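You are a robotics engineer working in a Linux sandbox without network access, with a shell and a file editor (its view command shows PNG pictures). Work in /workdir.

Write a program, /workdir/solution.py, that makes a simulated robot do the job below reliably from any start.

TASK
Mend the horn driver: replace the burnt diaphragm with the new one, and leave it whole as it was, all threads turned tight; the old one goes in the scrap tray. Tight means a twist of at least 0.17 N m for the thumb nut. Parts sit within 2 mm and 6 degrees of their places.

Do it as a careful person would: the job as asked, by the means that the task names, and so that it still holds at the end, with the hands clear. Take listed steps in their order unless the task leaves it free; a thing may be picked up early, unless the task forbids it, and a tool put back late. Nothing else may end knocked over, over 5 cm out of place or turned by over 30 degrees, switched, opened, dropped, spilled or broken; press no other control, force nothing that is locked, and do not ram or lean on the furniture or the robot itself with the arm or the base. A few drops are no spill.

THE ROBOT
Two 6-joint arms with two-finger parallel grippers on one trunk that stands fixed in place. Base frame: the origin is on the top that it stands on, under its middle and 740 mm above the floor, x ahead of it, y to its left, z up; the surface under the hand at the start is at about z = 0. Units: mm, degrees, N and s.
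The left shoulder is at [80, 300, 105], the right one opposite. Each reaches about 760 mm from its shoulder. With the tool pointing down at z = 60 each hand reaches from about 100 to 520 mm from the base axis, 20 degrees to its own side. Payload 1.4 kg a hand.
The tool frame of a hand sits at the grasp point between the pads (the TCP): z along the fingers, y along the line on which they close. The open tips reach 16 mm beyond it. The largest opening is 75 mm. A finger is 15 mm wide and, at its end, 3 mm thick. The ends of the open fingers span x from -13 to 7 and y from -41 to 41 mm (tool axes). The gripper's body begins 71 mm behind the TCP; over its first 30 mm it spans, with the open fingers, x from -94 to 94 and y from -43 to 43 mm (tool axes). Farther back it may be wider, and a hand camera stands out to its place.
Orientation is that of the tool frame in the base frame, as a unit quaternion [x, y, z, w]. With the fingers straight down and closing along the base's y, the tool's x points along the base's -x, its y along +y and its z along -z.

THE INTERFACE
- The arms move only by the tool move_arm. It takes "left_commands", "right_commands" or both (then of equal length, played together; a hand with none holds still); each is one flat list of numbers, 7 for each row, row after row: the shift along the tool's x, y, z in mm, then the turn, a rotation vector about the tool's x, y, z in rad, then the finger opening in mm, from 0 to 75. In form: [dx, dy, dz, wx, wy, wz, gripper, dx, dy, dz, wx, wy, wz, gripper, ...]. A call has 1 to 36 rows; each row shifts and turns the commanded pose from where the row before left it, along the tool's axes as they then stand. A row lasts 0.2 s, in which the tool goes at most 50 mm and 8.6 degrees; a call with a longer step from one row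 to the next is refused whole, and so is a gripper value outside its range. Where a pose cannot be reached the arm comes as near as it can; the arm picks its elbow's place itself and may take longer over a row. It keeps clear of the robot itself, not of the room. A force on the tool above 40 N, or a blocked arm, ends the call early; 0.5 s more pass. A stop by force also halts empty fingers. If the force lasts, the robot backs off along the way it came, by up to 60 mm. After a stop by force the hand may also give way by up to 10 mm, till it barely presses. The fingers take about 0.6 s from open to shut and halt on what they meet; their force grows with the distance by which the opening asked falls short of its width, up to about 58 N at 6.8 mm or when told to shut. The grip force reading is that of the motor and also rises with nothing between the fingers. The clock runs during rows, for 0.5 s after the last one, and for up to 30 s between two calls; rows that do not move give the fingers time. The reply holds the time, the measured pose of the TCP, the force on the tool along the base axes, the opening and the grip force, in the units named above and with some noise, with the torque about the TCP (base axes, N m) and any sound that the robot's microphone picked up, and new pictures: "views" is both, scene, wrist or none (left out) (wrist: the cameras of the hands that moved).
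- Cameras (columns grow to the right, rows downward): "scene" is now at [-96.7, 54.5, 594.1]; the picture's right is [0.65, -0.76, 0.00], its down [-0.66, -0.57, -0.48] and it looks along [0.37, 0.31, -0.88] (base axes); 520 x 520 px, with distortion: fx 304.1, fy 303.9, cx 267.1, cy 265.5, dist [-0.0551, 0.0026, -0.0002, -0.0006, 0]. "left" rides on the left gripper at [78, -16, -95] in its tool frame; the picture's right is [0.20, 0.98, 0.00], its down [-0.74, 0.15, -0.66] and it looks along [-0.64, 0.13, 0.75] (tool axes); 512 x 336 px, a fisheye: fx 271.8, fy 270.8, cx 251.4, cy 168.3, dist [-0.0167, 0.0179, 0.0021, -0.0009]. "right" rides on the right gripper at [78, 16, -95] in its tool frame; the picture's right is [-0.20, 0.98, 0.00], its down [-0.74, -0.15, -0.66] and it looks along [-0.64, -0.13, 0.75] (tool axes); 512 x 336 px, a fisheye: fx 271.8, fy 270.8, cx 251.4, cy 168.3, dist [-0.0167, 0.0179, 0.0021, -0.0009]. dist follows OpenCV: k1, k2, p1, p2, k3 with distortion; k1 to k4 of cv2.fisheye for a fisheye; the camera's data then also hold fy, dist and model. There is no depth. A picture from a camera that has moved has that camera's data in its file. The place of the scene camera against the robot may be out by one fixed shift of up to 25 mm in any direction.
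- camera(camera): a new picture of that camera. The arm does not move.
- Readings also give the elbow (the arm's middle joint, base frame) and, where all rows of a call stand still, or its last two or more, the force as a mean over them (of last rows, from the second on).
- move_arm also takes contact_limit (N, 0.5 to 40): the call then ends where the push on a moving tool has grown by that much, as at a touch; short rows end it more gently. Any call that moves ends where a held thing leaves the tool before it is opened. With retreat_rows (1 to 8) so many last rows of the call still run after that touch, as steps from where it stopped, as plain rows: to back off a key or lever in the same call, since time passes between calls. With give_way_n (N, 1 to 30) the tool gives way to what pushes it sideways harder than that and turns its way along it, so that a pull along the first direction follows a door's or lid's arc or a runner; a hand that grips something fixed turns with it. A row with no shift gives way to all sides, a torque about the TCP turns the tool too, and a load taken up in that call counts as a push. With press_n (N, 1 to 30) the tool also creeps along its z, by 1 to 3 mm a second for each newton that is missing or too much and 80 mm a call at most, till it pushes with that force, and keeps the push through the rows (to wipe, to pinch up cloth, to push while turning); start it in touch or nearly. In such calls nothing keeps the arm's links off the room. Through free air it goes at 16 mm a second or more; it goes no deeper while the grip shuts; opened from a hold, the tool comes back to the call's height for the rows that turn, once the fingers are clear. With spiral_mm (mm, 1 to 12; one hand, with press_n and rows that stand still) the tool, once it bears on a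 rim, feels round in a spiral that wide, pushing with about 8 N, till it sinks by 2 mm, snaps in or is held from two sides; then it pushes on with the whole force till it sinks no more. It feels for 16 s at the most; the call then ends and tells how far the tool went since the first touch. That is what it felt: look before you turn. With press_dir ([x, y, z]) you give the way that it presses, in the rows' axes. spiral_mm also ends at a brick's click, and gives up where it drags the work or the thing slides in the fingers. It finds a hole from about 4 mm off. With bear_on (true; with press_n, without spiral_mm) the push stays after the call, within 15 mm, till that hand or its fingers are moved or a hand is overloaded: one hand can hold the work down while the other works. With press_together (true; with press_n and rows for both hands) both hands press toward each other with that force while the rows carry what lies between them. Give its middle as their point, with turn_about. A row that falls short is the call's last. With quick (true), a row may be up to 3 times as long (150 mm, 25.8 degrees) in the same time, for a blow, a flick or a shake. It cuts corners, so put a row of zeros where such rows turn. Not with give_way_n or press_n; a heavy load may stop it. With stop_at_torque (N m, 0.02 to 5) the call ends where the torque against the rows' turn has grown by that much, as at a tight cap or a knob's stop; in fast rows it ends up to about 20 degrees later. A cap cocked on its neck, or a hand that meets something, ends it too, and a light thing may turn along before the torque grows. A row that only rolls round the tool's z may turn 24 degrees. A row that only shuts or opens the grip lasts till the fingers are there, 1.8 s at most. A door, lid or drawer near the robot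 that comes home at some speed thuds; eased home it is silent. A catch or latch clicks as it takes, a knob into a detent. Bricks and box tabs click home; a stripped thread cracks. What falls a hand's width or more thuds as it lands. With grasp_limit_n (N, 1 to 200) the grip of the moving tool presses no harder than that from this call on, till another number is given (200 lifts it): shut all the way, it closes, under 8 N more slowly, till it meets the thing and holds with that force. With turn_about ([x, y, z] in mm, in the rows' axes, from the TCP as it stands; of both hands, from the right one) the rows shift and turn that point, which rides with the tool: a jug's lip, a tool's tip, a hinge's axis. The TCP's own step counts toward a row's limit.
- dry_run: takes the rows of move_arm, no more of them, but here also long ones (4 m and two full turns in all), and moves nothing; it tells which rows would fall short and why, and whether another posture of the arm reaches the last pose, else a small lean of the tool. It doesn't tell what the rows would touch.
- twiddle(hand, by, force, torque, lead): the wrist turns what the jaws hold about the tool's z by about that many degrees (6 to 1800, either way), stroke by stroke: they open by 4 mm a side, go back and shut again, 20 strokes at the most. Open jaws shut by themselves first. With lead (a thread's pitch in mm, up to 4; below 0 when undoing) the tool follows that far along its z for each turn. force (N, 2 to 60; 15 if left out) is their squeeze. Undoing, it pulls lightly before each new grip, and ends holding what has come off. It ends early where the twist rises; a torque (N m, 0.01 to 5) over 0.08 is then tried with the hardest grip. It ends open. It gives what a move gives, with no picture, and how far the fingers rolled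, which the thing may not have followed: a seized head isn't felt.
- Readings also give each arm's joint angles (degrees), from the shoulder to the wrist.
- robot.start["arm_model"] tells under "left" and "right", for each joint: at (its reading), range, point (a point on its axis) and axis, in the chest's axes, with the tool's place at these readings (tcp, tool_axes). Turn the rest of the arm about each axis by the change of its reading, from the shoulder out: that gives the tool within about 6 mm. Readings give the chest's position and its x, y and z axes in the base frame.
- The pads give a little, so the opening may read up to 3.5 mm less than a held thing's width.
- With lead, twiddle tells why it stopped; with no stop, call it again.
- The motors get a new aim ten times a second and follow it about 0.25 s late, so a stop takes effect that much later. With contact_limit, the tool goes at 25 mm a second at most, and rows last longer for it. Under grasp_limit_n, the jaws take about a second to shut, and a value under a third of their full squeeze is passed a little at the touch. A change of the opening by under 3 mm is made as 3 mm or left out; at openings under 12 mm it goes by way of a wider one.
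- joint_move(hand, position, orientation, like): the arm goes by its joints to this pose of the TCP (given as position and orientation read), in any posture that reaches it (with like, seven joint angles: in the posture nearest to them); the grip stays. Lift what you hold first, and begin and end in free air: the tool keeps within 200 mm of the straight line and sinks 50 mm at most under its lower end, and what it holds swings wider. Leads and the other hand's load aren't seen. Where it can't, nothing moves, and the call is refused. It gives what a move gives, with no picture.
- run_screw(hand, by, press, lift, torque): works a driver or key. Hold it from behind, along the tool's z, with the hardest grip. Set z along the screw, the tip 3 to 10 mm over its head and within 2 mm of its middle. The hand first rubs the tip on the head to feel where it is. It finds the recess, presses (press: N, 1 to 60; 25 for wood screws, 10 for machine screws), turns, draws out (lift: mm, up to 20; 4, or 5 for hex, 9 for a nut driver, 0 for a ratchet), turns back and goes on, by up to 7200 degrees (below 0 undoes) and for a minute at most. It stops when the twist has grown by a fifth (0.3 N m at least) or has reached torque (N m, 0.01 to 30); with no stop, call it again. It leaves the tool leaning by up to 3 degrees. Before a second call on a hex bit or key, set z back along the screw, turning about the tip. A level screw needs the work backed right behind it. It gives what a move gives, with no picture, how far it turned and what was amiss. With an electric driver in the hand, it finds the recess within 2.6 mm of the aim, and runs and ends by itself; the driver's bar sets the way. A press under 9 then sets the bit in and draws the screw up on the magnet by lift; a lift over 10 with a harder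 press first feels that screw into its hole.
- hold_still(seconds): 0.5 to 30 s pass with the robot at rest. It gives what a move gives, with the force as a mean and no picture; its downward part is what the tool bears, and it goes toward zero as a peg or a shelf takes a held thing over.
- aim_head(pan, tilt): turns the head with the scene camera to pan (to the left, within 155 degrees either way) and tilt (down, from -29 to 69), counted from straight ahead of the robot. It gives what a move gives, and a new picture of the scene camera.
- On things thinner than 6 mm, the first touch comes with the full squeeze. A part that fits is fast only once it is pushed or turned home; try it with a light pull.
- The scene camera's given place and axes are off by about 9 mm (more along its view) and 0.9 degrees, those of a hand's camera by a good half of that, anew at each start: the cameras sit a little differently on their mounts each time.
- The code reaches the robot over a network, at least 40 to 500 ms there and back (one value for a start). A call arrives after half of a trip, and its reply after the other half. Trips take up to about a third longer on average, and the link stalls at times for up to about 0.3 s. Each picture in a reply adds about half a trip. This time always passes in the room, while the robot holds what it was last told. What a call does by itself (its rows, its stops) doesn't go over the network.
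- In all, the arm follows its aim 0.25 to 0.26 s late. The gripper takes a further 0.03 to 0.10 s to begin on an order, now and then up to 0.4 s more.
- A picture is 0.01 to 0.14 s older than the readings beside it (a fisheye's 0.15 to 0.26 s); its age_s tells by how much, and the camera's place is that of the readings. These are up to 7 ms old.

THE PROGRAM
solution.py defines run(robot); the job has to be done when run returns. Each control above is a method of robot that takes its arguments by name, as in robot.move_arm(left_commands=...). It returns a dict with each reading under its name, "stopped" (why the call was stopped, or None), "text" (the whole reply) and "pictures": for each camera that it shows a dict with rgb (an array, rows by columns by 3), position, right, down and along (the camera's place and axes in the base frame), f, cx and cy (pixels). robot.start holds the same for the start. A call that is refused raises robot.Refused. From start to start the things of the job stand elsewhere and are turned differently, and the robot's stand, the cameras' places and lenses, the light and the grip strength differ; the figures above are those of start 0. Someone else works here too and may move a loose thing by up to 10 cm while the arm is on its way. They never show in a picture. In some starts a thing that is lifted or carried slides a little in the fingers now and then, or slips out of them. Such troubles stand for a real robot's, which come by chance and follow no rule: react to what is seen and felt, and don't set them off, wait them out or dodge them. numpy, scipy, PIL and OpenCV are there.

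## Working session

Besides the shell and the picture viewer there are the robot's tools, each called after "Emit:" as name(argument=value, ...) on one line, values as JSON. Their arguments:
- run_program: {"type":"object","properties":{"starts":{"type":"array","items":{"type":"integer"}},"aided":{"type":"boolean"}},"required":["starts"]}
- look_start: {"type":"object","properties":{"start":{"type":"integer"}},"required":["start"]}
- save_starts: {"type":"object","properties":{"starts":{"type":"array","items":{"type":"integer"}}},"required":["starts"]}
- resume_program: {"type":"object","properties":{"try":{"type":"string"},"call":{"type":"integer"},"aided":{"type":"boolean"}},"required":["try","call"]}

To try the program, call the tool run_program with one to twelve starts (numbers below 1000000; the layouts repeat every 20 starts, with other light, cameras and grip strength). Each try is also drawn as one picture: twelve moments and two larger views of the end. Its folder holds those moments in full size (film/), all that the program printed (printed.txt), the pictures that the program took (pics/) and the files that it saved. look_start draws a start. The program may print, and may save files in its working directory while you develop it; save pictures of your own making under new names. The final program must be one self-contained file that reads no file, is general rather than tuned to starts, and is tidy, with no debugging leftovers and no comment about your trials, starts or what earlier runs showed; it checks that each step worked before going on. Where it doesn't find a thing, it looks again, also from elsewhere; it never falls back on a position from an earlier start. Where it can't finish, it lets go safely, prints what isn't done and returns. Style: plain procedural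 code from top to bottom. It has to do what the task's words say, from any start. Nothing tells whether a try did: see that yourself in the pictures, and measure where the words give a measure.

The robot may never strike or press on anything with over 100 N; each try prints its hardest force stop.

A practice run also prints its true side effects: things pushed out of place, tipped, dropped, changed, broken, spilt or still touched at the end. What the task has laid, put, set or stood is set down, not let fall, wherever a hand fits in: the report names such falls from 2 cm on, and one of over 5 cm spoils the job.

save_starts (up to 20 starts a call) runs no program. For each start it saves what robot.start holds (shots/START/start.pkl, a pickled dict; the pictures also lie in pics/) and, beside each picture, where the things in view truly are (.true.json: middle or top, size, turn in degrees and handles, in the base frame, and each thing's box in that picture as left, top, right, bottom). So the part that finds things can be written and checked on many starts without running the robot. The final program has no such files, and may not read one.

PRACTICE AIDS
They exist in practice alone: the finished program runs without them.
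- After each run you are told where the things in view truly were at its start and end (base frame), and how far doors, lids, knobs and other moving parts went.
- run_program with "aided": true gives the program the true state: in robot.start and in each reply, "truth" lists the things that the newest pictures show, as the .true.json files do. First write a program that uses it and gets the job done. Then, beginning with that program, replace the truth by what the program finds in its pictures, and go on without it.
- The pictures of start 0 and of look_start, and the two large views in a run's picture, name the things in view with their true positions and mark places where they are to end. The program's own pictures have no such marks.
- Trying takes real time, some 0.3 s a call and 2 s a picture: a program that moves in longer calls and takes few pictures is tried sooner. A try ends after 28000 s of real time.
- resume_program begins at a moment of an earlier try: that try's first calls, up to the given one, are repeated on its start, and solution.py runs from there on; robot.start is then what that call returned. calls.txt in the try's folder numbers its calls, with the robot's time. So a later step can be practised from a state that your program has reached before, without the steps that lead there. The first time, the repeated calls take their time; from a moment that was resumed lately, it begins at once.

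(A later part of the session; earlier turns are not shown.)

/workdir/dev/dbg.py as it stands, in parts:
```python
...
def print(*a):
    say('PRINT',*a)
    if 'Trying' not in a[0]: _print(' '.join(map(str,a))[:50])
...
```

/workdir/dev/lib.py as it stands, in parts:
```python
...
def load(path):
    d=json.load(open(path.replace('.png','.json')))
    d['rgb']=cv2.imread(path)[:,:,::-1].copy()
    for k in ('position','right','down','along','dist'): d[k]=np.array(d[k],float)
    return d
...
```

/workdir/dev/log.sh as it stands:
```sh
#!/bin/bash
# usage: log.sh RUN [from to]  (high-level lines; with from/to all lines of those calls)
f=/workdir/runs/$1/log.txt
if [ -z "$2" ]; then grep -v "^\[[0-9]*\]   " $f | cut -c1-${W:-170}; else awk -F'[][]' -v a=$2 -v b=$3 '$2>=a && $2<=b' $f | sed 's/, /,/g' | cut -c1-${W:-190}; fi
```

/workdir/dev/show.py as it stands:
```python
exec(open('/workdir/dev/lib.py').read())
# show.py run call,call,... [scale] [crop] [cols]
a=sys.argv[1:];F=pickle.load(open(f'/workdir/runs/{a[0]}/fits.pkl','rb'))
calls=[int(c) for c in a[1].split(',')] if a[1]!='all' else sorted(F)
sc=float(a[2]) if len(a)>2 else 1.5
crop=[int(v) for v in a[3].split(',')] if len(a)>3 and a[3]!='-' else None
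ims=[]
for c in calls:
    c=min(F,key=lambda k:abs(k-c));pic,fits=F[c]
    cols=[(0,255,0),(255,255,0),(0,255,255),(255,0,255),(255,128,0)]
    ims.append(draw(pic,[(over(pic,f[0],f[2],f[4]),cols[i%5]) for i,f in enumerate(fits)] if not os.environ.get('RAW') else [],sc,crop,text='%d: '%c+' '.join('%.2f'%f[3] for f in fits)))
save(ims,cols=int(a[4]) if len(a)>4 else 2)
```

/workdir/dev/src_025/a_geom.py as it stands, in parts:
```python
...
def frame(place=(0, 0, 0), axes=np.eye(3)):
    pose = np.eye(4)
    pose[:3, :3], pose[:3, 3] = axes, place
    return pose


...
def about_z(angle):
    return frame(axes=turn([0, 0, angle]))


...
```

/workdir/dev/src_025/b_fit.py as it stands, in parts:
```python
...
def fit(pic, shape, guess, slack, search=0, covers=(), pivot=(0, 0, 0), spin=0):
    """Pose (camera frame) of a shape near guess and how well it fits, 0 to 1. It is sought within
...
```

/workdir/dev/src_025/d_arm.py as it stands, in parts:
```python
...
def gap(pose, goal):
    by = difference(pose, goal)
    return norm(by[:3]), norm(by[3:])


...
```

```bash
cd /workdir; W=170 dev/log.sh 025_start1039 337 372 | grep -v "   \. " | cut -c1-130; python3 dev/show.py 025_start1039 343,344,357,369 1.2 - 2
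```

```text
[337]   truth ['thumb nu 313,256,92 t0 y32']
[337] <slide_in thumb nut goal -> True
[337] <bring_to_seat thumb nut 105.0 -> True
[338]   truth ['thumb nu 313,256,91 t0 y-177']
[340] <comes_off -> False
[341]   truth ['thumb nu 313,256,91 t0 y-178']
[342]   truth ['thumb nu 313,256,91 t0 y-155']
[344]   fit n=21 q 0.54 d [-0.4,1.8,0.3] [-0.9,-0.1,0.8]
[344]   fit n=21 q 0.55 d [-0.4,1.7,0.3] [-1.1,-0.1,0.8]
[344] <see_seated MISHAP the driver is not where it was
[344] <measure_height MISHAP the driver is not where it was
[344] PRINT Trying again: the driver is not where it was
[347]   fit n=21 q 0.77 d [2.2,1.1,-1.3] [0.0,-0.7,-1.0]
[349]   fit n=21 q 0.75 d [2.9,1.0,0.1] [-0.1,-0.3,1.7]
[349] <find_driver -> None
[351]   fit n=21 q 0.69 d [1.4,-3.3,0.7] [-0.6,0.4,-0.2]
[354]   fit n=21 q 0.68 d [-0.0,0.7,-0.4] [0.1,-0.1,0.3]
[354]   fit n=4 q 0.84 d [0.1,0.2,0.0] [-0.2,-0.1,-0.0]
[354] <see_seated thumb nut [0.5,0.5,3,0.5,0.5,0.1] -> [0.1,0.1,0.0]/0
[354] <measure_height thumb nut -> None 78.52
[357]   fit n=21 q 0.54 d [0.5,-0.1,0.5] [-0.1,-0.1,0.2]
[357]   fit n=21 q 0.54 d [0.5,-0.1,0.5] [-0.1,-0.1,0.2]
[357] <see_seated MISHAP the driver is not where it was
[357] <measure_height MISHAP the driver is not where it was
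[357] PRINT Trying again: the driver is not where it was
[359]   fit n=21 q 0.78 d [2.2,1.1,-1.3] [-0.1,-0.6,-1.6]
[361]   fit n=21 q 0.76 d [3.6,1.0,-0.7] [0.5,-0.2,1.4]
[361] <find_driver -> None
[363]   fit n=21 q 0.69 d [1.9,-3.2,0.6] [-0.4,0.2,0.1]
[366]   fit n=21 q 0.64 d [0.4,-0.1,-0.6] [-0.2,-0.1,-0.1]
[366]   fit n=4 q 0.79 d [0.1,0.1,0.2] [-0.2,-0.0,0.0]
[366] <see_seated thumb nut [0.5,0.5,3,0.5,0.5,0.1] -> [0.1,-0.0,0.2]/0
[366] <measure_height thumb nut -> None 78.75
[369]   fit n=21 q 0.55 d [0.2,-0.2,0.7] [0.3,0.1,0.1]
[369]   fit n=21 q 0.55 d [0.2,-0.2,0.7] [0.3,0.1,0.1]
[369] <see_seated MISHAP the driver is not where it was
[369] <measure_height MISHAP the driver is not where it was
[369] PRINT Trying again: the driver is not where it was
[371]   fit n=21 q 0.8 d [2.2,1.1,-1.4] [-0.0,-0.6,-1.4]
```

View /workdir/pics/a.png

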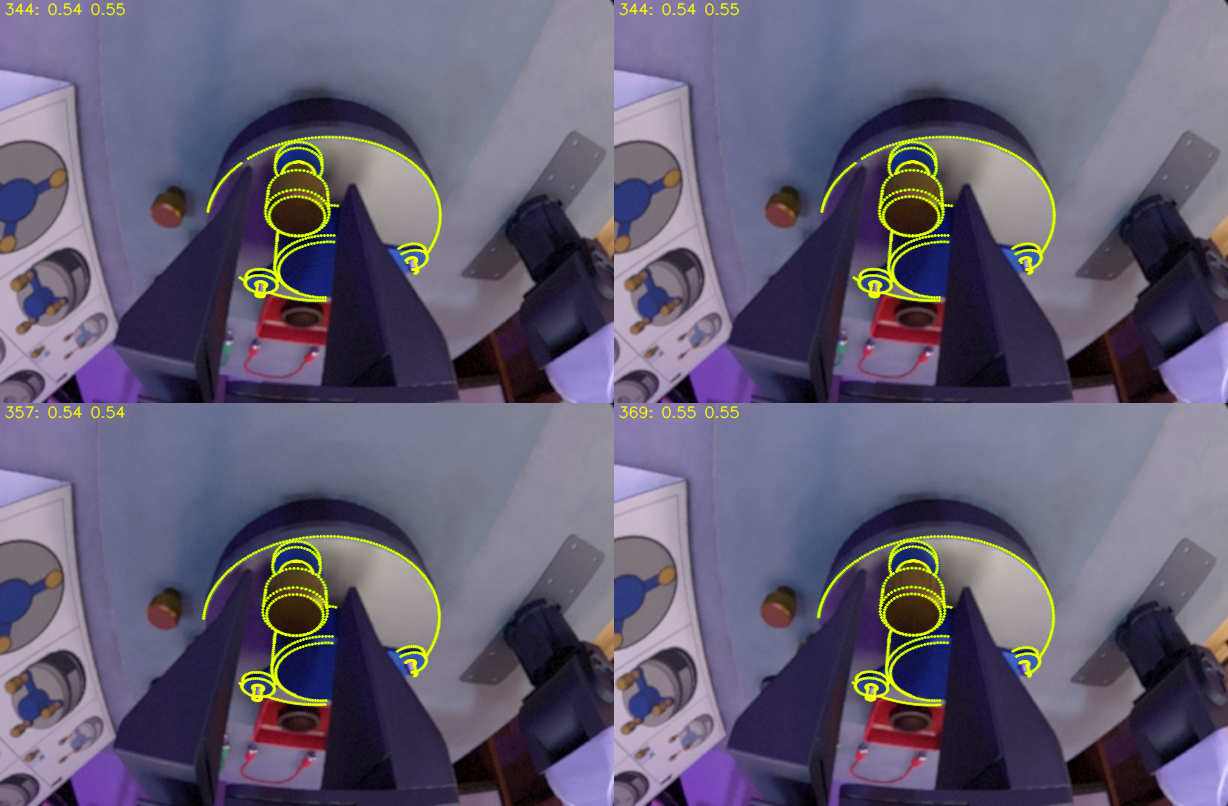

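```bash
cd /workdir; cat > /tmp/h7.py <<'E'
exec(open('/workdir/dev/lib.py').read())
import collections
def kind(f):
    sh,slack=f[0],list(np.round(f[5],2))
    n='drv' if sh[0][2]==70 else {2.6:'nut',27.15:'cap'}.get(sh[0][2],'new' if sh[1][2]==22.6 else 'bur')
    if n=='drv': return 'drv' if slack[:3]==[4,4,3] and slack[3]==.7 else 'find' if f[8]==60 and slack[0]==8 else None
    if slack[0]==.8: return n+'H'
    if slack[0] in(.5,2): return n+'S'
    if slack[:3]==[5,5,2]: return n+'P'
rows=[]
for d in sorted(glob.glob('/workdir/runs/02[0345]_*')):
    F=pickle.load(open(d+'/fits.pkl','rb'));S=collections.defaultdict(list)
    for c,(pic,fits) in F.items():
        for f in fits:
            k=kind(f)
            if k: S[k].append(f[3])
    rows.append((min(S['drv']) if S['drv'] else 1,d[-9:],S))
keys=['drv','find','nutS','capS','newS','nutP','capP','newP','nutH','capH','newH','burH']
print(' '*10,'  '.join('%7s'%k for k in keys))
for m,d,S in sorted(rows,key=lambda r:r[0])[:14]:
    print(d,'  '.join('%3d/%3d'%(100*min(S[k]),100*np.median(S[k])) if S[k] else '   -   ' for k in keys))
print('all',' '*5,'  '.join('%3d/%3d'%tuple(100*np.percentile(sum((r[2][k] for r in rows),[]),[2,50])) for k in keys))
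E
python3 /tmp/h7.py
```

```text
               drv     find     nutS     capS     newS     nutP     capP     newP     nutH     capH     newH     burH
start1032  50/ 67   72/ 72   71/ 76   69/ 69   90/ 90   47/ 82   73/ 76   85/ 94   25/ 79   72/ 75   69/ 73   74/ 78
start1039  53/ 77   75/ 76   63/ 79   75/ 75   90/ 90   74/ 83   64/ 72   83/ 91   72/ 81   74/ 75   67/ 70   67/ 77
3_start49  56/ 76   85/ 85   65/ 79   65/ 65   87/ 87   76/ 82   68/ 78   86/ 91   52/ 81   73/ 75   68/ 72   75/ 85
start1044  56/ 73   87/ 87   66/ 77   71/ 71   84/ 84   74/ 84   72/ 78   85/ 90   22/ 83   73/ 75   71/ 72   72/ 80
start1005  57/ 69   85/ 85   60/ 76   70/ 70   66/ 66   64/ 80   67/ 72   67/ 81   38/ 84   72/ 74   55/ 60   72/ 78
start1029  58/ 78   86/ 86   67/ 79   75/ 75   88/ 88   72/ 81   69/ 74   90/ 91   59/ 81   72/ 80   71/ 72   72/ 78
0_start37  59/ 77   80/ 80     -      79/ 79   91/ 91     -      68/ 74   93/ 93     -      75/ 79   72/ 76   67/ 82
0_start24  59/ 75   84/ 84     -      75/ 75   87/ 87     -      72/ 72   91/ 91     -      72/ 79   69/ 72   67/ 78
start1021  59/ 71   80/ 80   58/ 76   71/ 71   83/ 83   68/ 78   73/ 75   76/ 91   60/ 81   65/ 78   70/ 78   72/ 76
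3_start50  60/ 78   86/ 86   70/ 79   74/ 74   85/ 85   75/ 83   70/ 78   83/ 95   59/ 83   73/ 74   69/ 75   87/ 87
start1038  61/ 73   85/ 85   71/ 81   77/ 77   86/ 86   69/ 87   72/ 73   86/ 90   17/ 85   75/ 80   67/ 71   77/ 84
0_start39  61/ 73   87/ 87     -      72/ 72   87/ 87     -      70/ 77   75/ 88     -      73/ 75   66/ 69   71/ 81
start1033  61/ 73   81/ 81   63/ 81   70/ 70   82/ 82    8/ 81   73/ 76   76/ 84   24/ 84   66/ 73   70/ 74   73/ 79
start1022  62/ 75   81/ 81   62/ 80   73/ 73   63/ 63   66/ 83   71/ 76   66/ 73   66/ 83   67/ 80   55/ 59   69/ 75
all        60/ 76   72/ 84   64/ 80   65/ 73   65/ 85   68/ 83   68/ 76   66/ 87   52/ 83   66/ 75   58/ 72   67/ 85
```

```bash
cd /workdir; cat > /tmp/h8.py <<'E'
exec(open('/workdir/dev/lib.py').read())
from multiprocessing import Pool
def one(d):
    rng=np.random.default_rng(1);F=pickle.load(open(d+'/fits.pkl','rb'));out=[]
    C=[(pic,f) for c,(pic,fits) in F.items() for f in fits if f[0][0][2]==70 and list(f[5])[:4]==[4,4,3,.7] and f[3]>.55]
    for i in rng.choice(len(C),14):
        pic,f=C[i];pic=dict(pic)
        for kind in ('shift','yaw'):
            a=rng.uniform(0,6.28);r=rng.uniform(18,80)
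            g=f[2]@(frame([r*np.cos(a),r*np.sin(a),0]) if kind=='shift' else about_z(rng.uniform(14,60)*rng.choice([-1,1])))
            p,q=fit(pic,f[0],g,f[5],14,f[4],(0,0,80))
            if q<.6: p,q=fit(pic,f[0],g,[4,4,3,1.5,1.5,2],14,f[4],(0,0,80),8)
            dist,ang=gap(p@frame([0,0,80]),g@frame([0,0,80]))
            if dist<=12 and ang<=8: out.append((kind,len(f[0]),q))
    return out
R=sum(Pool(4).map(one,sorted(glob.glob('/workdir/runs/025_*'))[:8]),[])
for k in ('shift','yaw'):
    for bare in (True,False):
        v=[q for kk,n,q in R if kk==k and (n<14)==bare];print(k,'bare' if bare else 'capped',len(v),np.round(np.percentile(v,[50,75,90,97,100]),2))
E
nproc; time python3 /tmp/h8.py; grep -B3 "PRINT Trying again: the driver" runs/025_start1032/log.txt | cut -c1-120 | head -12
```

```text
2
shift bare 5 [0.17 0.18 0.2  0.21 0.22]
shift capped 75 [0.12 0.16 0.18 0.21 0.29]
yaw bare 9 [0.6  0.62 0.68 0.72 0.73]
yaw capped 80 [0.45 0.48 0.5  0.54 0.66]
[574]   fit n=17 q 0.51 d [-0.4, 0.8, -0.3] [0.3, 0.1, -0.1]
[574] <slide_in MISHAP the driver is not where it was
[574] <bring_to_seat MISHAP the driver is not where it was
[574] PRINT Trying again: the driver is not where it was
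--
[638]   fit n=17 q 0.53 d [0.1, 0.5, -0.1] [0.1, -0.1, -0.0]
[638] <slide_in MISHAP the driver is not where it was
[638] <bring_to_seat MISHAP the driver is not where it was
[638] PRINT Trying again: the driver is not where it was
--
[703]   fit n=17 q 0.54 d [-0.1, 0.3, 0.1] [0.1, -0.1, -0.1]
[703] <slide_in MISHAP the driver is not where it was
real	1m11.878s
user	2m18.860s
sys	0m1.517s
```

```bash
cd /workdir; for d in runs/02[345]_*; do python3 - $d <<'E'
import sys,re
L=open(sys.argv[1]+'/log.txt').read().split('\n');out=[];q=[];call=None
for l in L:
    m=re.match(r'\[(\d+)\]   fit n=4 q ([\d.]+)',l)
    if m:
        if m[1]!=call: q=[];call=m[1]
        q.append(float(m[2]))
    if '<part_in' in l and 'new dia' in l: out.append(('%.2f'%max(q) if q and l.startswith('[%s]'%call) else '-')+('N' if 'None' in l else ''))
if any(o.endswith('N') or float(o)<.78 for o in out): print(sys.argv[1][-9:],' '.join(out[:16]))
E
done; python3 dev/rec.py 025_start1044 440 720 | cut -c1-2600
```

```text
start1005 0.91 0.90 0.78 0.70 0.77 0.84
start1020 0.95 0.96 0.77 0.93
440 T['driver b 331,199,109 t2 y151'] | 460 <bring_to_seat back cap 0>True | 465 <attempt fit_part back cap>True | 465 ==== STEP screw_on nut | 468 in nut>[390,207,16]/0 | 468 grasp nut [390,207,16]/0 grip [0,345,0] | 479 hold p1 | 508 ** the nut has turned in the fingers | 525 put T['nut 346,210,29 t0 y-18'] | 530 in nut>[342,214,15]/0 | 530 grasp nut [342,214,15]/0 grip [0,345,0] | 539 hold p1 | 573 ** the nut has turned in the fingers | 590 put T['nut 347,211,29 t0 y21'] | 594 in nut>[344,215,16]/0 | 594 grasp nut [344,215,16]/0 grip [0,345,0] | 604 hold p1 | 606 T['nut 344,209,29 t2 y23'] | 606 ** the nut slipped out of the fingers | 610 in nut>[340,213,15]/0 | 610 grasp nut [340,213,15]/0 grip [0,345,0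] | 619 hold p1 | 622 !! DIP 23 0 t 1062 | 623 T['nut 343,186,28 t90 y11'] | 623 ** the nut slipped out of the fingers | 626 in nut>[337,204,29]/90 | 626 grasp nut [337,204,29]/90 grip [2,0,0] | 635 hold p89 | 654 put T['nut 347,185,28 t90 y-15'] | 659 in nut>[346,202,29]/91 | 659 grasp nut [346,202,29]/91 grip [2,0,42] | 671 hold p49 | 693 put T['nut 338,161,29 t0 y161'] | 697 in nut>[334,166,15]/0 | 697 grasp nut [334,166,15]/0 grip [0,330,0] | 708 hold p1
```

```bash
cd /workdir; W=200 dev/log.sh 025_start1044 484 508 | grep -v "fit n=[12][0-9]" | sed 's/ M \[[^]]*\]//; s/ j \[[^]]*\]//; s/views=wrist//; s/ t [0-9.]* / /; s/g0 //' | cut -c1-110 | tail -52;  W=200 dev/log.sh 025_start1044 604 623 | grep -E "move l [2-9]|truth" | sed 's/ M \[[^]]*\]//; s/ j \[[^]]*\]//' | cut -c1-120 | head -12
```

```text
[497]   . move l 2 [0.6,-3.0,1.1] 0  [306.7,251.6,108.1] F [-2.6,1.2,6.2] w 22.9 53.2  
[497]   truth ['thumb nu 309,258,94 t2 y46']
[497]   fit n=4 q 0.88 d [-0.1,-0.0,0.2] [0.5,0.7,0.0]
[497]   rel [-3.8,1.3,3.0] Fz 6.2 tilt 0.7 yaw 110.9
[498]   . move l 2 [1.1,-2.7,-1.1] 0  [306.8,251.0,108.1] F [-3.6,2.0,4.9] w 22.9 53.1  
[498]   truth ['thumb nu 309,257,94 t3 y46']
[498]   fit n=4 q 0.87 d [-0.1,0.0,0.2] [0.4,0.8,0.0]
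[498]   rel [-3.7,1.2,4.0] Fz 4.9 tilt 0.1 yaw 110.5
[499]   . move l 2 [1.0,-2.9,-0.1] 0  [308.9,249.9,108.0] F [-3.5,2.1,4.7] w 22.9 52.6  
[499]   truth ['thumb nu 311,256,94 t3 y46']
[499]   fit n=4 q 0.82 d [-0.2,0.0,0.2] [0.2,0.7,-0.0]
[499]   rel [-2.7,0.7,4.1] Fz 4.7 tilt 0.2 yaw 111.1
[500]   . move l 2 [0.7,-2.9,0.2] 0  [310.2,250.2,106.2] F [-4.5,2.4,3.5] w 22.9 53.4  
[500]   truth ['thumb nu 313,257,92 t0 y47']
[500]   fit n=4 q 0.74 d [0.0,0.1,0.2] [0.7,2.6,-0.0]
[500] hold [0.8,0.2,26.6]/176
[500]   rel [-0.6,-0.2,1.9] Fz 3.5 tilt 2.3 yaw 111.1
[501]   . move l 2 [1.7,-0.9,1.3] 0  [310.3,250.2,106.0] F [-3.9,2.4,5.7] w 22.9 53.3  
[501]   truth ['thumb nu 313,257,92 t0 y48']
[501]   fit n=4 q 0.76 d [-0.0,-0.1,0.3] [0.7,2.1,0.0]
[501] hold [1.7,0.1,26.2]/174
[501]   rel [-0.1,-0.2,1.6] Fz 5.7 tilt 2.3 yaw 111.0
[502]   . move l 2 [1.5,-0.0,-0.9] 0  [310.3,249.8,105.9] F [-3.5,3.0,4.3] w 22.9 53.3  
[502]   fit n=4 q 0.83 d [-0.1,-0.1,0.5] [0.9,2.4,0.0]
[502] hold [2.8,0.1,25.5]/171
[502]   rel [0.1,-0.3,2.0] Fz 4.3 tilt 2.0 yaw 110.8
[503]   . move l 2 [1.1,-2.4,0.4] 0  [310.5,249.7,105.7] F [-4.4,2.6,5.4] w 22.9 53.3  
[503]   fit n=4 q 0.86 d [-0.2,-0.1,0.4] [0.9,2.3,-0.0]
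[503] hold [3.9,0.1,25.0]/169
[503]   rel [0.1,-0.3,1.5] Fz 5.4 tilt 1.8 yaw 110.6
[504]   . move l 2 [0.7,-2.2,-0.6] 0  [310.9,249.5,105.8] F [-5.6,2.8,3.7] w 22.9 53.2  
[504]   fit n=4 q 0.84 d [-0.2,0.0,0.4] [0.7,1.6,-0.0]
[504]   rel [0.1,0.2,1.9] Fz 3.7 tilt 0.6 yaw 110.6
[505]   . move l 2 [0.9,-2.1,1.1] 0  [311.0,249.3,105.7] F [-4.7,2.9,5.9] w 22.9 52.8  
[505]   fit n=4 q 0.89 d [-0.2,-0.0,0.2] [0.5,2.4,-0.0]
[505] hold [4.9,0.1,24.4]/166
[505]   rel [0.3,-0.7,2.0] Fz 5.9 tilt 2.0 yaw 110.7
[506]   . move l 2 [-0.0,-1.7,-1.0] 0  [311.1,249.4,105.6] F [-3.5,3.0,4.8] w 22.9 53.0  
[506]   truth ['thumb nu 313,256,92 t0 y48']
[506]   fit n=4 q 0.84 d [-0.2,0.1,0.2] [0.7,1.6,-0.0]
[506]   rel [2.2,-0.7,3.3] Fz 4.8 tilt 1.5 yaw 111.7
[507]   . move l 2 [-0.2,2.9,0.4] 0  [311.1,249.3,105.5] F [1.1,1.9,7.0] w 22.9 52.9  
[507]   fit n=4 q 0.83 d [-0.1,-0.0,0.2] [1.1,2.8,0.0]
[507] hold [6.1,0.2,23.8]/163
[507]   rel [0.6,-1.0,2.3] Fz 7.0 tilt 2.1 yaw 110.8
[508]   . move l 2 [-0.6,2.9,-1.0] 0  [311.0,249.2,105.4] F [-0.2,2.9,6.0] w 22.9 53.4  
[508]   fit n=4 q 0.8 d [-0.0,-0.1,0.1] [1.2,2.0,0.0]
[508] hold [7.0,0.4,23.5]/161
[508]   rel [0.5,-0.9,1.7] Fz 6.0 tilt 2.2 yaw 110.9
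[508] <slide_in MISHAP the thumb nut has turned in the fingers
[508] <bring_to_seat MISHAP the thumb nut has turned in the fingers
[508] PRINT Trying again: the thumb nut has turned in the fingers
[604]   . move l 2 [0.0,0.0,0.0] 0 g0 grasp=50 t 1036.1 [347.4,213.5,44.7] F [-0.4,0.5,2.0] w 22.6 53.1  
[604]   truth ['thumb nu 348,211,29 t0 y21']
[606]   . move l 4 [2.7,0.2,-94.4] 0 g0  t 1039.0 [343.6,214.9,127.5] F [-0.6,0.2,-2.3] w 0.0 41.1 stopped in row 4 (lef
[606]   truth ['thumb nu 344,209,29 t2 y23']
[607]   . move l 2 [0.0,0.0,0.0] 0 g38 grasp=200 t 1040.5 [344.0,214.9,127.2] F [0.3,0.2,0.4] w 38.0 0.0  
[607]   truth ['thumb nu 344,209,29 t0 y23']
[610]   truth ['burnt di 256,457,31 t0 y-90']
[612]   . move l 3 [-1.8,-1.3,52.1] 0 g40  t 1048.1 [344.5,210.6,95.3] F [0.4,0.3,1.6] w 41.1 0.1  
[619]   . move l 2 [0.0,0.0,0.0] 0 g0 grasp=50 t 1058.5 [342.0,210.7,44.0] F [-0.6,-0.5,2.0] w 22.9 52.8  
[621]   . move l 4 [2.5,-0.2,-96.2] 0 g0  t 1061.5 [342.1,211.0,129.1] F [-1.2,0.4,-2.4] w 22.9 52.6  
[621]   truth ['thumb nu 344,209,113 t1 y23']
[622]   truth ['thumb nu 344,208,62 t3 y28']
```

```bash
cd /workdir; cat > /tmp/h9.py <<'E'
import re,glob,numpy as np
tops=[];ins=[];bad=[];first_in=0;n=0;steps=[]
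for d in sorted(glob.glob('/workdir/runs/02[0345]_*')):
    L=open(d+'/log.txt').read().split('\n');cur=None;tz=None
    for l in L:
        m=re.search(r"truth \[(.*)\]",l)
        if m:
            for t in re.findall(r"thumb nu (\d+),(-?\d+),(\d+)",m[1]):
                if 88<int(t[2])<100 and cur is not None: cur['t']=int(t[2]);cur['rows'] and cur['rows'][-1].__setitem__(2,int(t[2]))
                if 88<int(t[2])<100: tz=int(t[2])
        if '<lower' in l: cur={'rows':[],'t':tz,'call':l[:6]};continue
        m=re.match(r'\[(\d+)\]   \. move l (\d+) .* t [\d.]+ \[[^,]*, [^,]*, ([\d.]+)\] F \[[^,]*, [^,]*, (-?[\d.]+)\]',l)
        if m and cur is not None and 'views' in l: cur['rows'].append([float(m[3]),float(m[4]),cur['t']])
        if '<slide_in' in l and cur is not None and ('thumb' in l or 'MISHAP the thumb' in l):
            R=np.array(cur['rows'],float);n+=1
            if len(R)>1:
                drop=R[0,0]-R[:,0];t=R[:,2]
                if t[0]<=92: first_in+=1;bad.append((d[-4:],cur['call'],'began in',len(R)))
                else:
                    tops.append(drop[t>=94].max(initial=0));
                    if (t<=92).any(): k=np.argmax(t<=92);ins.append(drop[k:k+2].max());steps.append(len(R)-1-k)
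                    else: bad.append((d[-4:],cur['call'],'never',len(R),round(drop.max(),1),t[-1]))
            cur=None
print(n,'top',np.round(np.percentile(tops,[50,90,97,100]),1),'in',np.round(np.percentile(ins,[0,3,10,50,100]),1),'late',np.bincount(steps));print(bad)
E
python3 /tmp/h9.py
```

```text
95 top [0.4 0.8 1.2 7.9] in [0.8 1.  1.6 2.1 3. ] late [71  7  2  0  0  0  0  0  2  0  0  1  0  0  0  0  0  0  1]
[('rt21', '[518] ', 'never', 25, np.float64(0.4), np.float64(94.0)), ('rt33', '[390] ', 'never', 8, np.float64(7.9), np.float64(94.0)), ('1005', '[884] ', 'never', 25, np.float64(0.5), np.float64(94.0)), ('1005', '[925] ', 'never', 25, np.float64(0.5), np.float64(94.0)), ('1005', '[968] ', 'never', 25, np.float64(0.3), np.float64(94.0)), ('1022', '[584] ', 'never', 25, np.float64(0.8), np.float64(94.0)), ('1030', '[500] ', 'never', 6, np.float64(0.7), np.float64(93.0)), ('1033', '[422] ', 'began in', 14), ('1034', '[667] ', 'never', 25, np.float64(0.8), np.float64(94.0)), ('1034', '[710] ', 'never', 25, np.float64(1.0), np.float64(94.0)), ('1044', '[957] ', 'never', 25, np.float64(0.6), np.float64(94.0))]
```

```bash
cd /workdir; cat > /tmp/h10.py <<'E'
import re,sys
for run,a in (('023_start1005',884),('025_start1034',667),('025_start1034',710),('024_start1022',584),('025_start1044',957)):
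    out=[];T=''
    for l in open(f'/workdir/runs/{run}/log.txt'):
        m=re.match(r'\[(\d+)\]',l)
        if not m or not a-12<=int(m[1])<=a+32: continue
        for t in re.findall(r"thumb nu (\d+,-?\d+,(?:9\d|10\d) t\d+)",l): T=t
        m2=re.search(r'rel \[(.*), (.*), (.*)\] Fz (\S+) tilt (\S+)',l)
        if m2 and int(m[1])>=a and (int(m[1])-a)%3==1: out.append('%s,%s,%s|%s'%(m2[1],m2[2],m2[3],T))
        if 'comes_off' in l: out.append(l.strip()[-5:])
    print(run[-4:],'  '.join(out))
E
python3 /tmp/h10.py
```

```text
1005 -2.2,-1.0,2.8|226,306,94 t2  -2.1,-0.7,2.2|226,306,94 t2  3.0,-0.7,2.1|231,306,94 t1  3.1,-0.6,2.0|231,306,94 t1  3.1,-0.3,2.0|231,306,94 t1  2.9,-0.2,2.0|231,306,94 t1  -1.4,2.2,2.3|227,309,94 t2  -1.5,2.3,2.3|227,309,94 t2  -1.5,1.0,2.4|227,308,94 t2   True  3.5,-1.4,34.4|220,304,100 t4
1034 -2.7,1.9,3.7|228,108,94 t2  -2.3,2.8,2.3|228,108,94 t3  1.3,-1.5,2.1|232,104,94 t2  1.3,-1.8,2.2|232,104,94 t2  1.2,-1.7,2.3|232,104,94 t1  1.2,-1.5,2.3|232,104,94 t2  0.8,-0.4,2.2|231,105,94 t2  -1.1,4.5,2.1|229,109,94 t3  -1.3,4.4,2.2|229,109,94 t3   True
1034 -1.5,2.7,2.2|229,108,94 t3  -1.5,2.7,2.1|229,107,94 t3  0.5,-1.6,2.1|231,103,94 t2  0.7,-1.8,2.1|231,104,94 t1  1.3,-1.2,2.2|232,104,94 t1  1.3,-1.2,2.3|232,104,94 t2  1.0,-0.3,2.2|231,105,94 t2  -0.1,2.8,2.2|230,108,94 t2  -0.2,2.7,2.1|230,107,94 t3   True
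1022 -2.7,1.3,1.7|227,108,94 t2  -2.2,0.3,2.3|228,107,94 t1  -1.7,0.0,2.3|228,107,94 t2  1.7,-1.2,2.1|232,106,94 t1  2.1,-1.1,2.4|232,106,94 t1  2.3,-0.7,2.3|232,106,94 t1  2.5,-0.8,2.3|232,106,94 t2  2.4,-0.1,2.2|232,106,94 t1  2.2,0.0,2.4|232,106,94 t2   True
1044 -2.6,-1.3,2.6|226,305,94 t2  -2.4,-1.1,2.2|227,305,94 t2  2.2,-0.5,2.0|231,306,94 t2  2.2,-0.4,1.9|231,306,94 t1  2.3,-0.4,2.0|231,306,94 t1  2.1,0.1,2.0|231,306,94 t1  0.4,2.5,2.4|230,309,94 t2  0.2,2.8,2.4|229,309,94 t2  0.0,2.5,2.3|229,308,94 t2   True
```

```bash
cd /workdir; python3 dev/rec.py 025_start1032 116 200 | cut -c1-1300; echo; python3 dev/rec.py 025_start1033 462 600 | cut -c1-1500; echo; python3 dev/rec.py 025_start1037 395 430 | cut -c1-600; grep -c "PRINT Try" runs/025_*/log.txt | tr '\n' ' ' | sed 's/runs.025_start//g; s/.log.txt//g'
```

```text
116 T['nut 313,354,92 t0 y39'] | 116 ** the nut slipped out of the fingers | 120 in nut>[318,362,69]/1 | 120 grasp nut [318,362,69]/1 grip [0,15,0] | 122 ** the nut is not where it was | 124 in nut>[318,359,72]/0 | 124 grasp nut [318,359,72]/0 grip [0,30,0] | 134 hold p2 | 136 T['nut 340,376,29 t180 y-163'] | 136 ** the nut slipped out of the fingers | 139 in nut>None. | 143 in nut>[341,381,44]/178 | 143 grasp nut [341,381,44]/178 grip [0,-153,0] | 151 hold p178 | 153 !! DIP 23 0 t 300 | 154 T['nut 354,359,28 t90 y-157'] | 154 ** the nut slipped out of the fingers | 157 in nut>[360,350,29]/91 | 157 grasp nut [360,350,29]/91 grip [2,270,0] | 164 !! stopped in row 1 (hand): the force on the tool changed by as much as was asked; the com | 164 ** stopped in row 1 (hand): the force on the tool changed by as much as was asked; the com | 167 in nut>[360,350,27]/89 | 167 grasp nut [360,350,27]/89 grip [2,270,0] | 173 !! stopped in row 1 (hand): the force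 on the tool changed by as much as was asked; the com | 173 ** stopped in row 1 (hand): the force on the tool changed by as much as was asked; the com | 177 in nut>[360,350,27]/91 | 177 grasp nut [360,350,27]/91 grip [2,270,0] | 183 !! stopped in row 2 (hand): the force on the tool changed by as much as was asked; the com | 183 ** stopped

462 T['nut 313,57,89 t0 y-104'] | 476 <attempt screw_on nut>True | 476 ==== STEP screw_on nut | 479 in nut>[378,155,16]/0 | 479 grasp nut [378,155,16]/0 grip [0,330,0] | 482 ** the nut is not where it was | 485 in nut>[389,221,45]/178 | 487 in nut>[388,222,45]/179 | 487 grasp nut [388,222,45]/179 grip [0,96,-42] | 495 hold p137 | 516 put T['nut 396,191,28 t90 y168'] | 521 in nut>[393,197,29]/89 | 521 grasp nut [393,197,29]/89 grip [2,90,0] | 533 hold p89 | 557 put T['nut 332,8,28 t90 y122'] | 561 in nut>[337,10,29]/91 | 561 grasp nut [337,10,29]/91 grip [2,0,42] | 568 !! stopped in row 2 (hand): the force on the tool changed by as much as was asked; the com | 568 ** stopped in row 2 (hand): the force on the tool changed by as much as was asked; the com | 573 in nut>[338,10,29]/92 | 573 grasp nut [338,10,29]/92 grip [2,0,42] | 589 hold p49

395 T['nut 313,257,89 t0 y-107'] | 412 <attempt screw_on nut>True | 412 ==== STEP screw_on nut | 415 in nut>[380,357,17]/0 | 415 grasp nut [380,357,17]/0 grip [0,345,0] | 418 ** the nut is not where it was | 421 in nut>[395,297,45]/178 | 423 in nut>[395,295,45]/179 | 423 grasp nut [395,295,45]/179 grip [0,104,42]
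1030:5 1031:12 1032:13 1033:4 1034:4 1035:10 1036:10 1037:4 1038:4 1039:3 1044:8 1046:12 
```

```bash
cd /workdir; for a in "025_start1032 162 164" "025_start1032 172 173" "025_start1032 182 183" "025_start1033 566 568"; do W=200 dev/log.sh $a | grep -E "move|truth" | sed 's/ M \[[^]]*\]//; s/ j \[[^]]*\]//; s/views=wrist//; s/ t [0-9.]* / /' | cut -c1-105; done; RAW=1 python3 dev/show.py 025_start1032 163,172 1.2 - 2
```

```text
[162]   . move l 1 [1.0,-0.7,20.9] 0 g40  [351.2,368.7,62.9] F [1.3,0.0,0.4] w 40.8 0.1  
[163]   . move l 1 [0.0,0.0,0.0] 0 g40  [351.3,368.3,62.7] F [0.3,0.7,1.1] w 40.8 0.1  
[164]   . move l 1 [1.6,-0.4,24.4] 0 g40 conta=9.0 [343.2,368.5,50.4] F [-0.7,0.4,0.0] w 40.8 0.1 stopped
[164]   truth ['thumb nu 353,358,28 t90 y-157','thumb nu 363,388,29 t1 y-142']
[172]   . move l 1 [0.0,0.0,0.0] 0 g40  [350.4,368.6,58.6] F [0.0,-0.4,-0.5] w 40.8 0.0  
[173]   . move l 1 [0.5,0.0,23.2] 0 g40 conta=9.0 [343.8,368.2,49.6] F [-1.8,-0.5,-0.1] w 40.8 0.0 stoppe
[173]   truth ['thumb nu 364,389,30 t5 y-143']
[182]   . move l 1 [0.0,0.0,0.0] 0 g40  [351.3,369.7,61.2] F [1.6,-0.3,1.1] w 40.8 0.0  
[183]   . move l 2 [2.3,-1.4,26.1] 0 g40 conta=9.0 [346.8,367.8,49.1] F [-3.3,-0.4,-0.3] w 40.8 0.1 stopp
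[183]   truth ['thumb nu 364,388,29 t0 y-143']
[566]   . move l 1 [-12.9,3.8,14.5] 0 g40  [323.7,3.7,57.6] F [0.1,-1.1,0.6] w 39.6 0.1  
[567]   . move l 1 [0.0,0.0,0.0] 0 g40  [323.6,3.3,57.2] F [-0.2,-0.6,0.5] w 39.6 0.1  
[568]   . move l 2 [-16.5,-0.8,19.4] 0 g40 conta=9.0 [323.0,4.2,37.3] F [-0.1,0.8,0.5] w 39.6 0.0 stopped
```

View /workdir/pics/a.png

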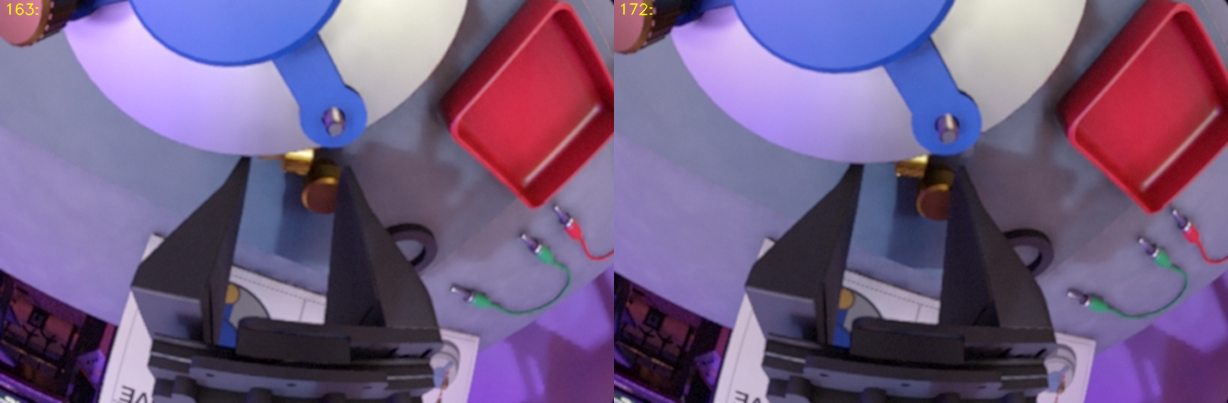

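```bash
cd /workdir && wc -l src/*.py && cat dev/build.sh dev/sub.py
```

```text
  197 src/a_geom.py
  216 src/b_fit.py
  157 src/c_find.py
  248 src/d_arm.py
  354 src/e_see.py
  311 src/f_handle.py
  164 src/g_nuts.py
   86 src/z_main.py
 1733 total
#!/bin/bash
# usage: build.sh clean | build.sh [RUN CALL [experiment.py]]
cd /workdir
if [ "$1" = clean ]; then cat src/[a-z]_*.py > solution.py
else cat src/[a-z]_*.py $3 dev/dbg.py > solution.py
  if [ -n "$1" ]; then echo "RESUME=('$1',$2)" >> solution.py; else echo "RESUME=None" >> solution.py; fi
fi
python3 -m py_compile solution.py
def sub(f,a,b):
    f='/workdir/src/'+f;s=open(f).read(); assert s.count(a)==1,(f,a,s.count(a)); open(f,'w').write(s.replace(a,b))
```

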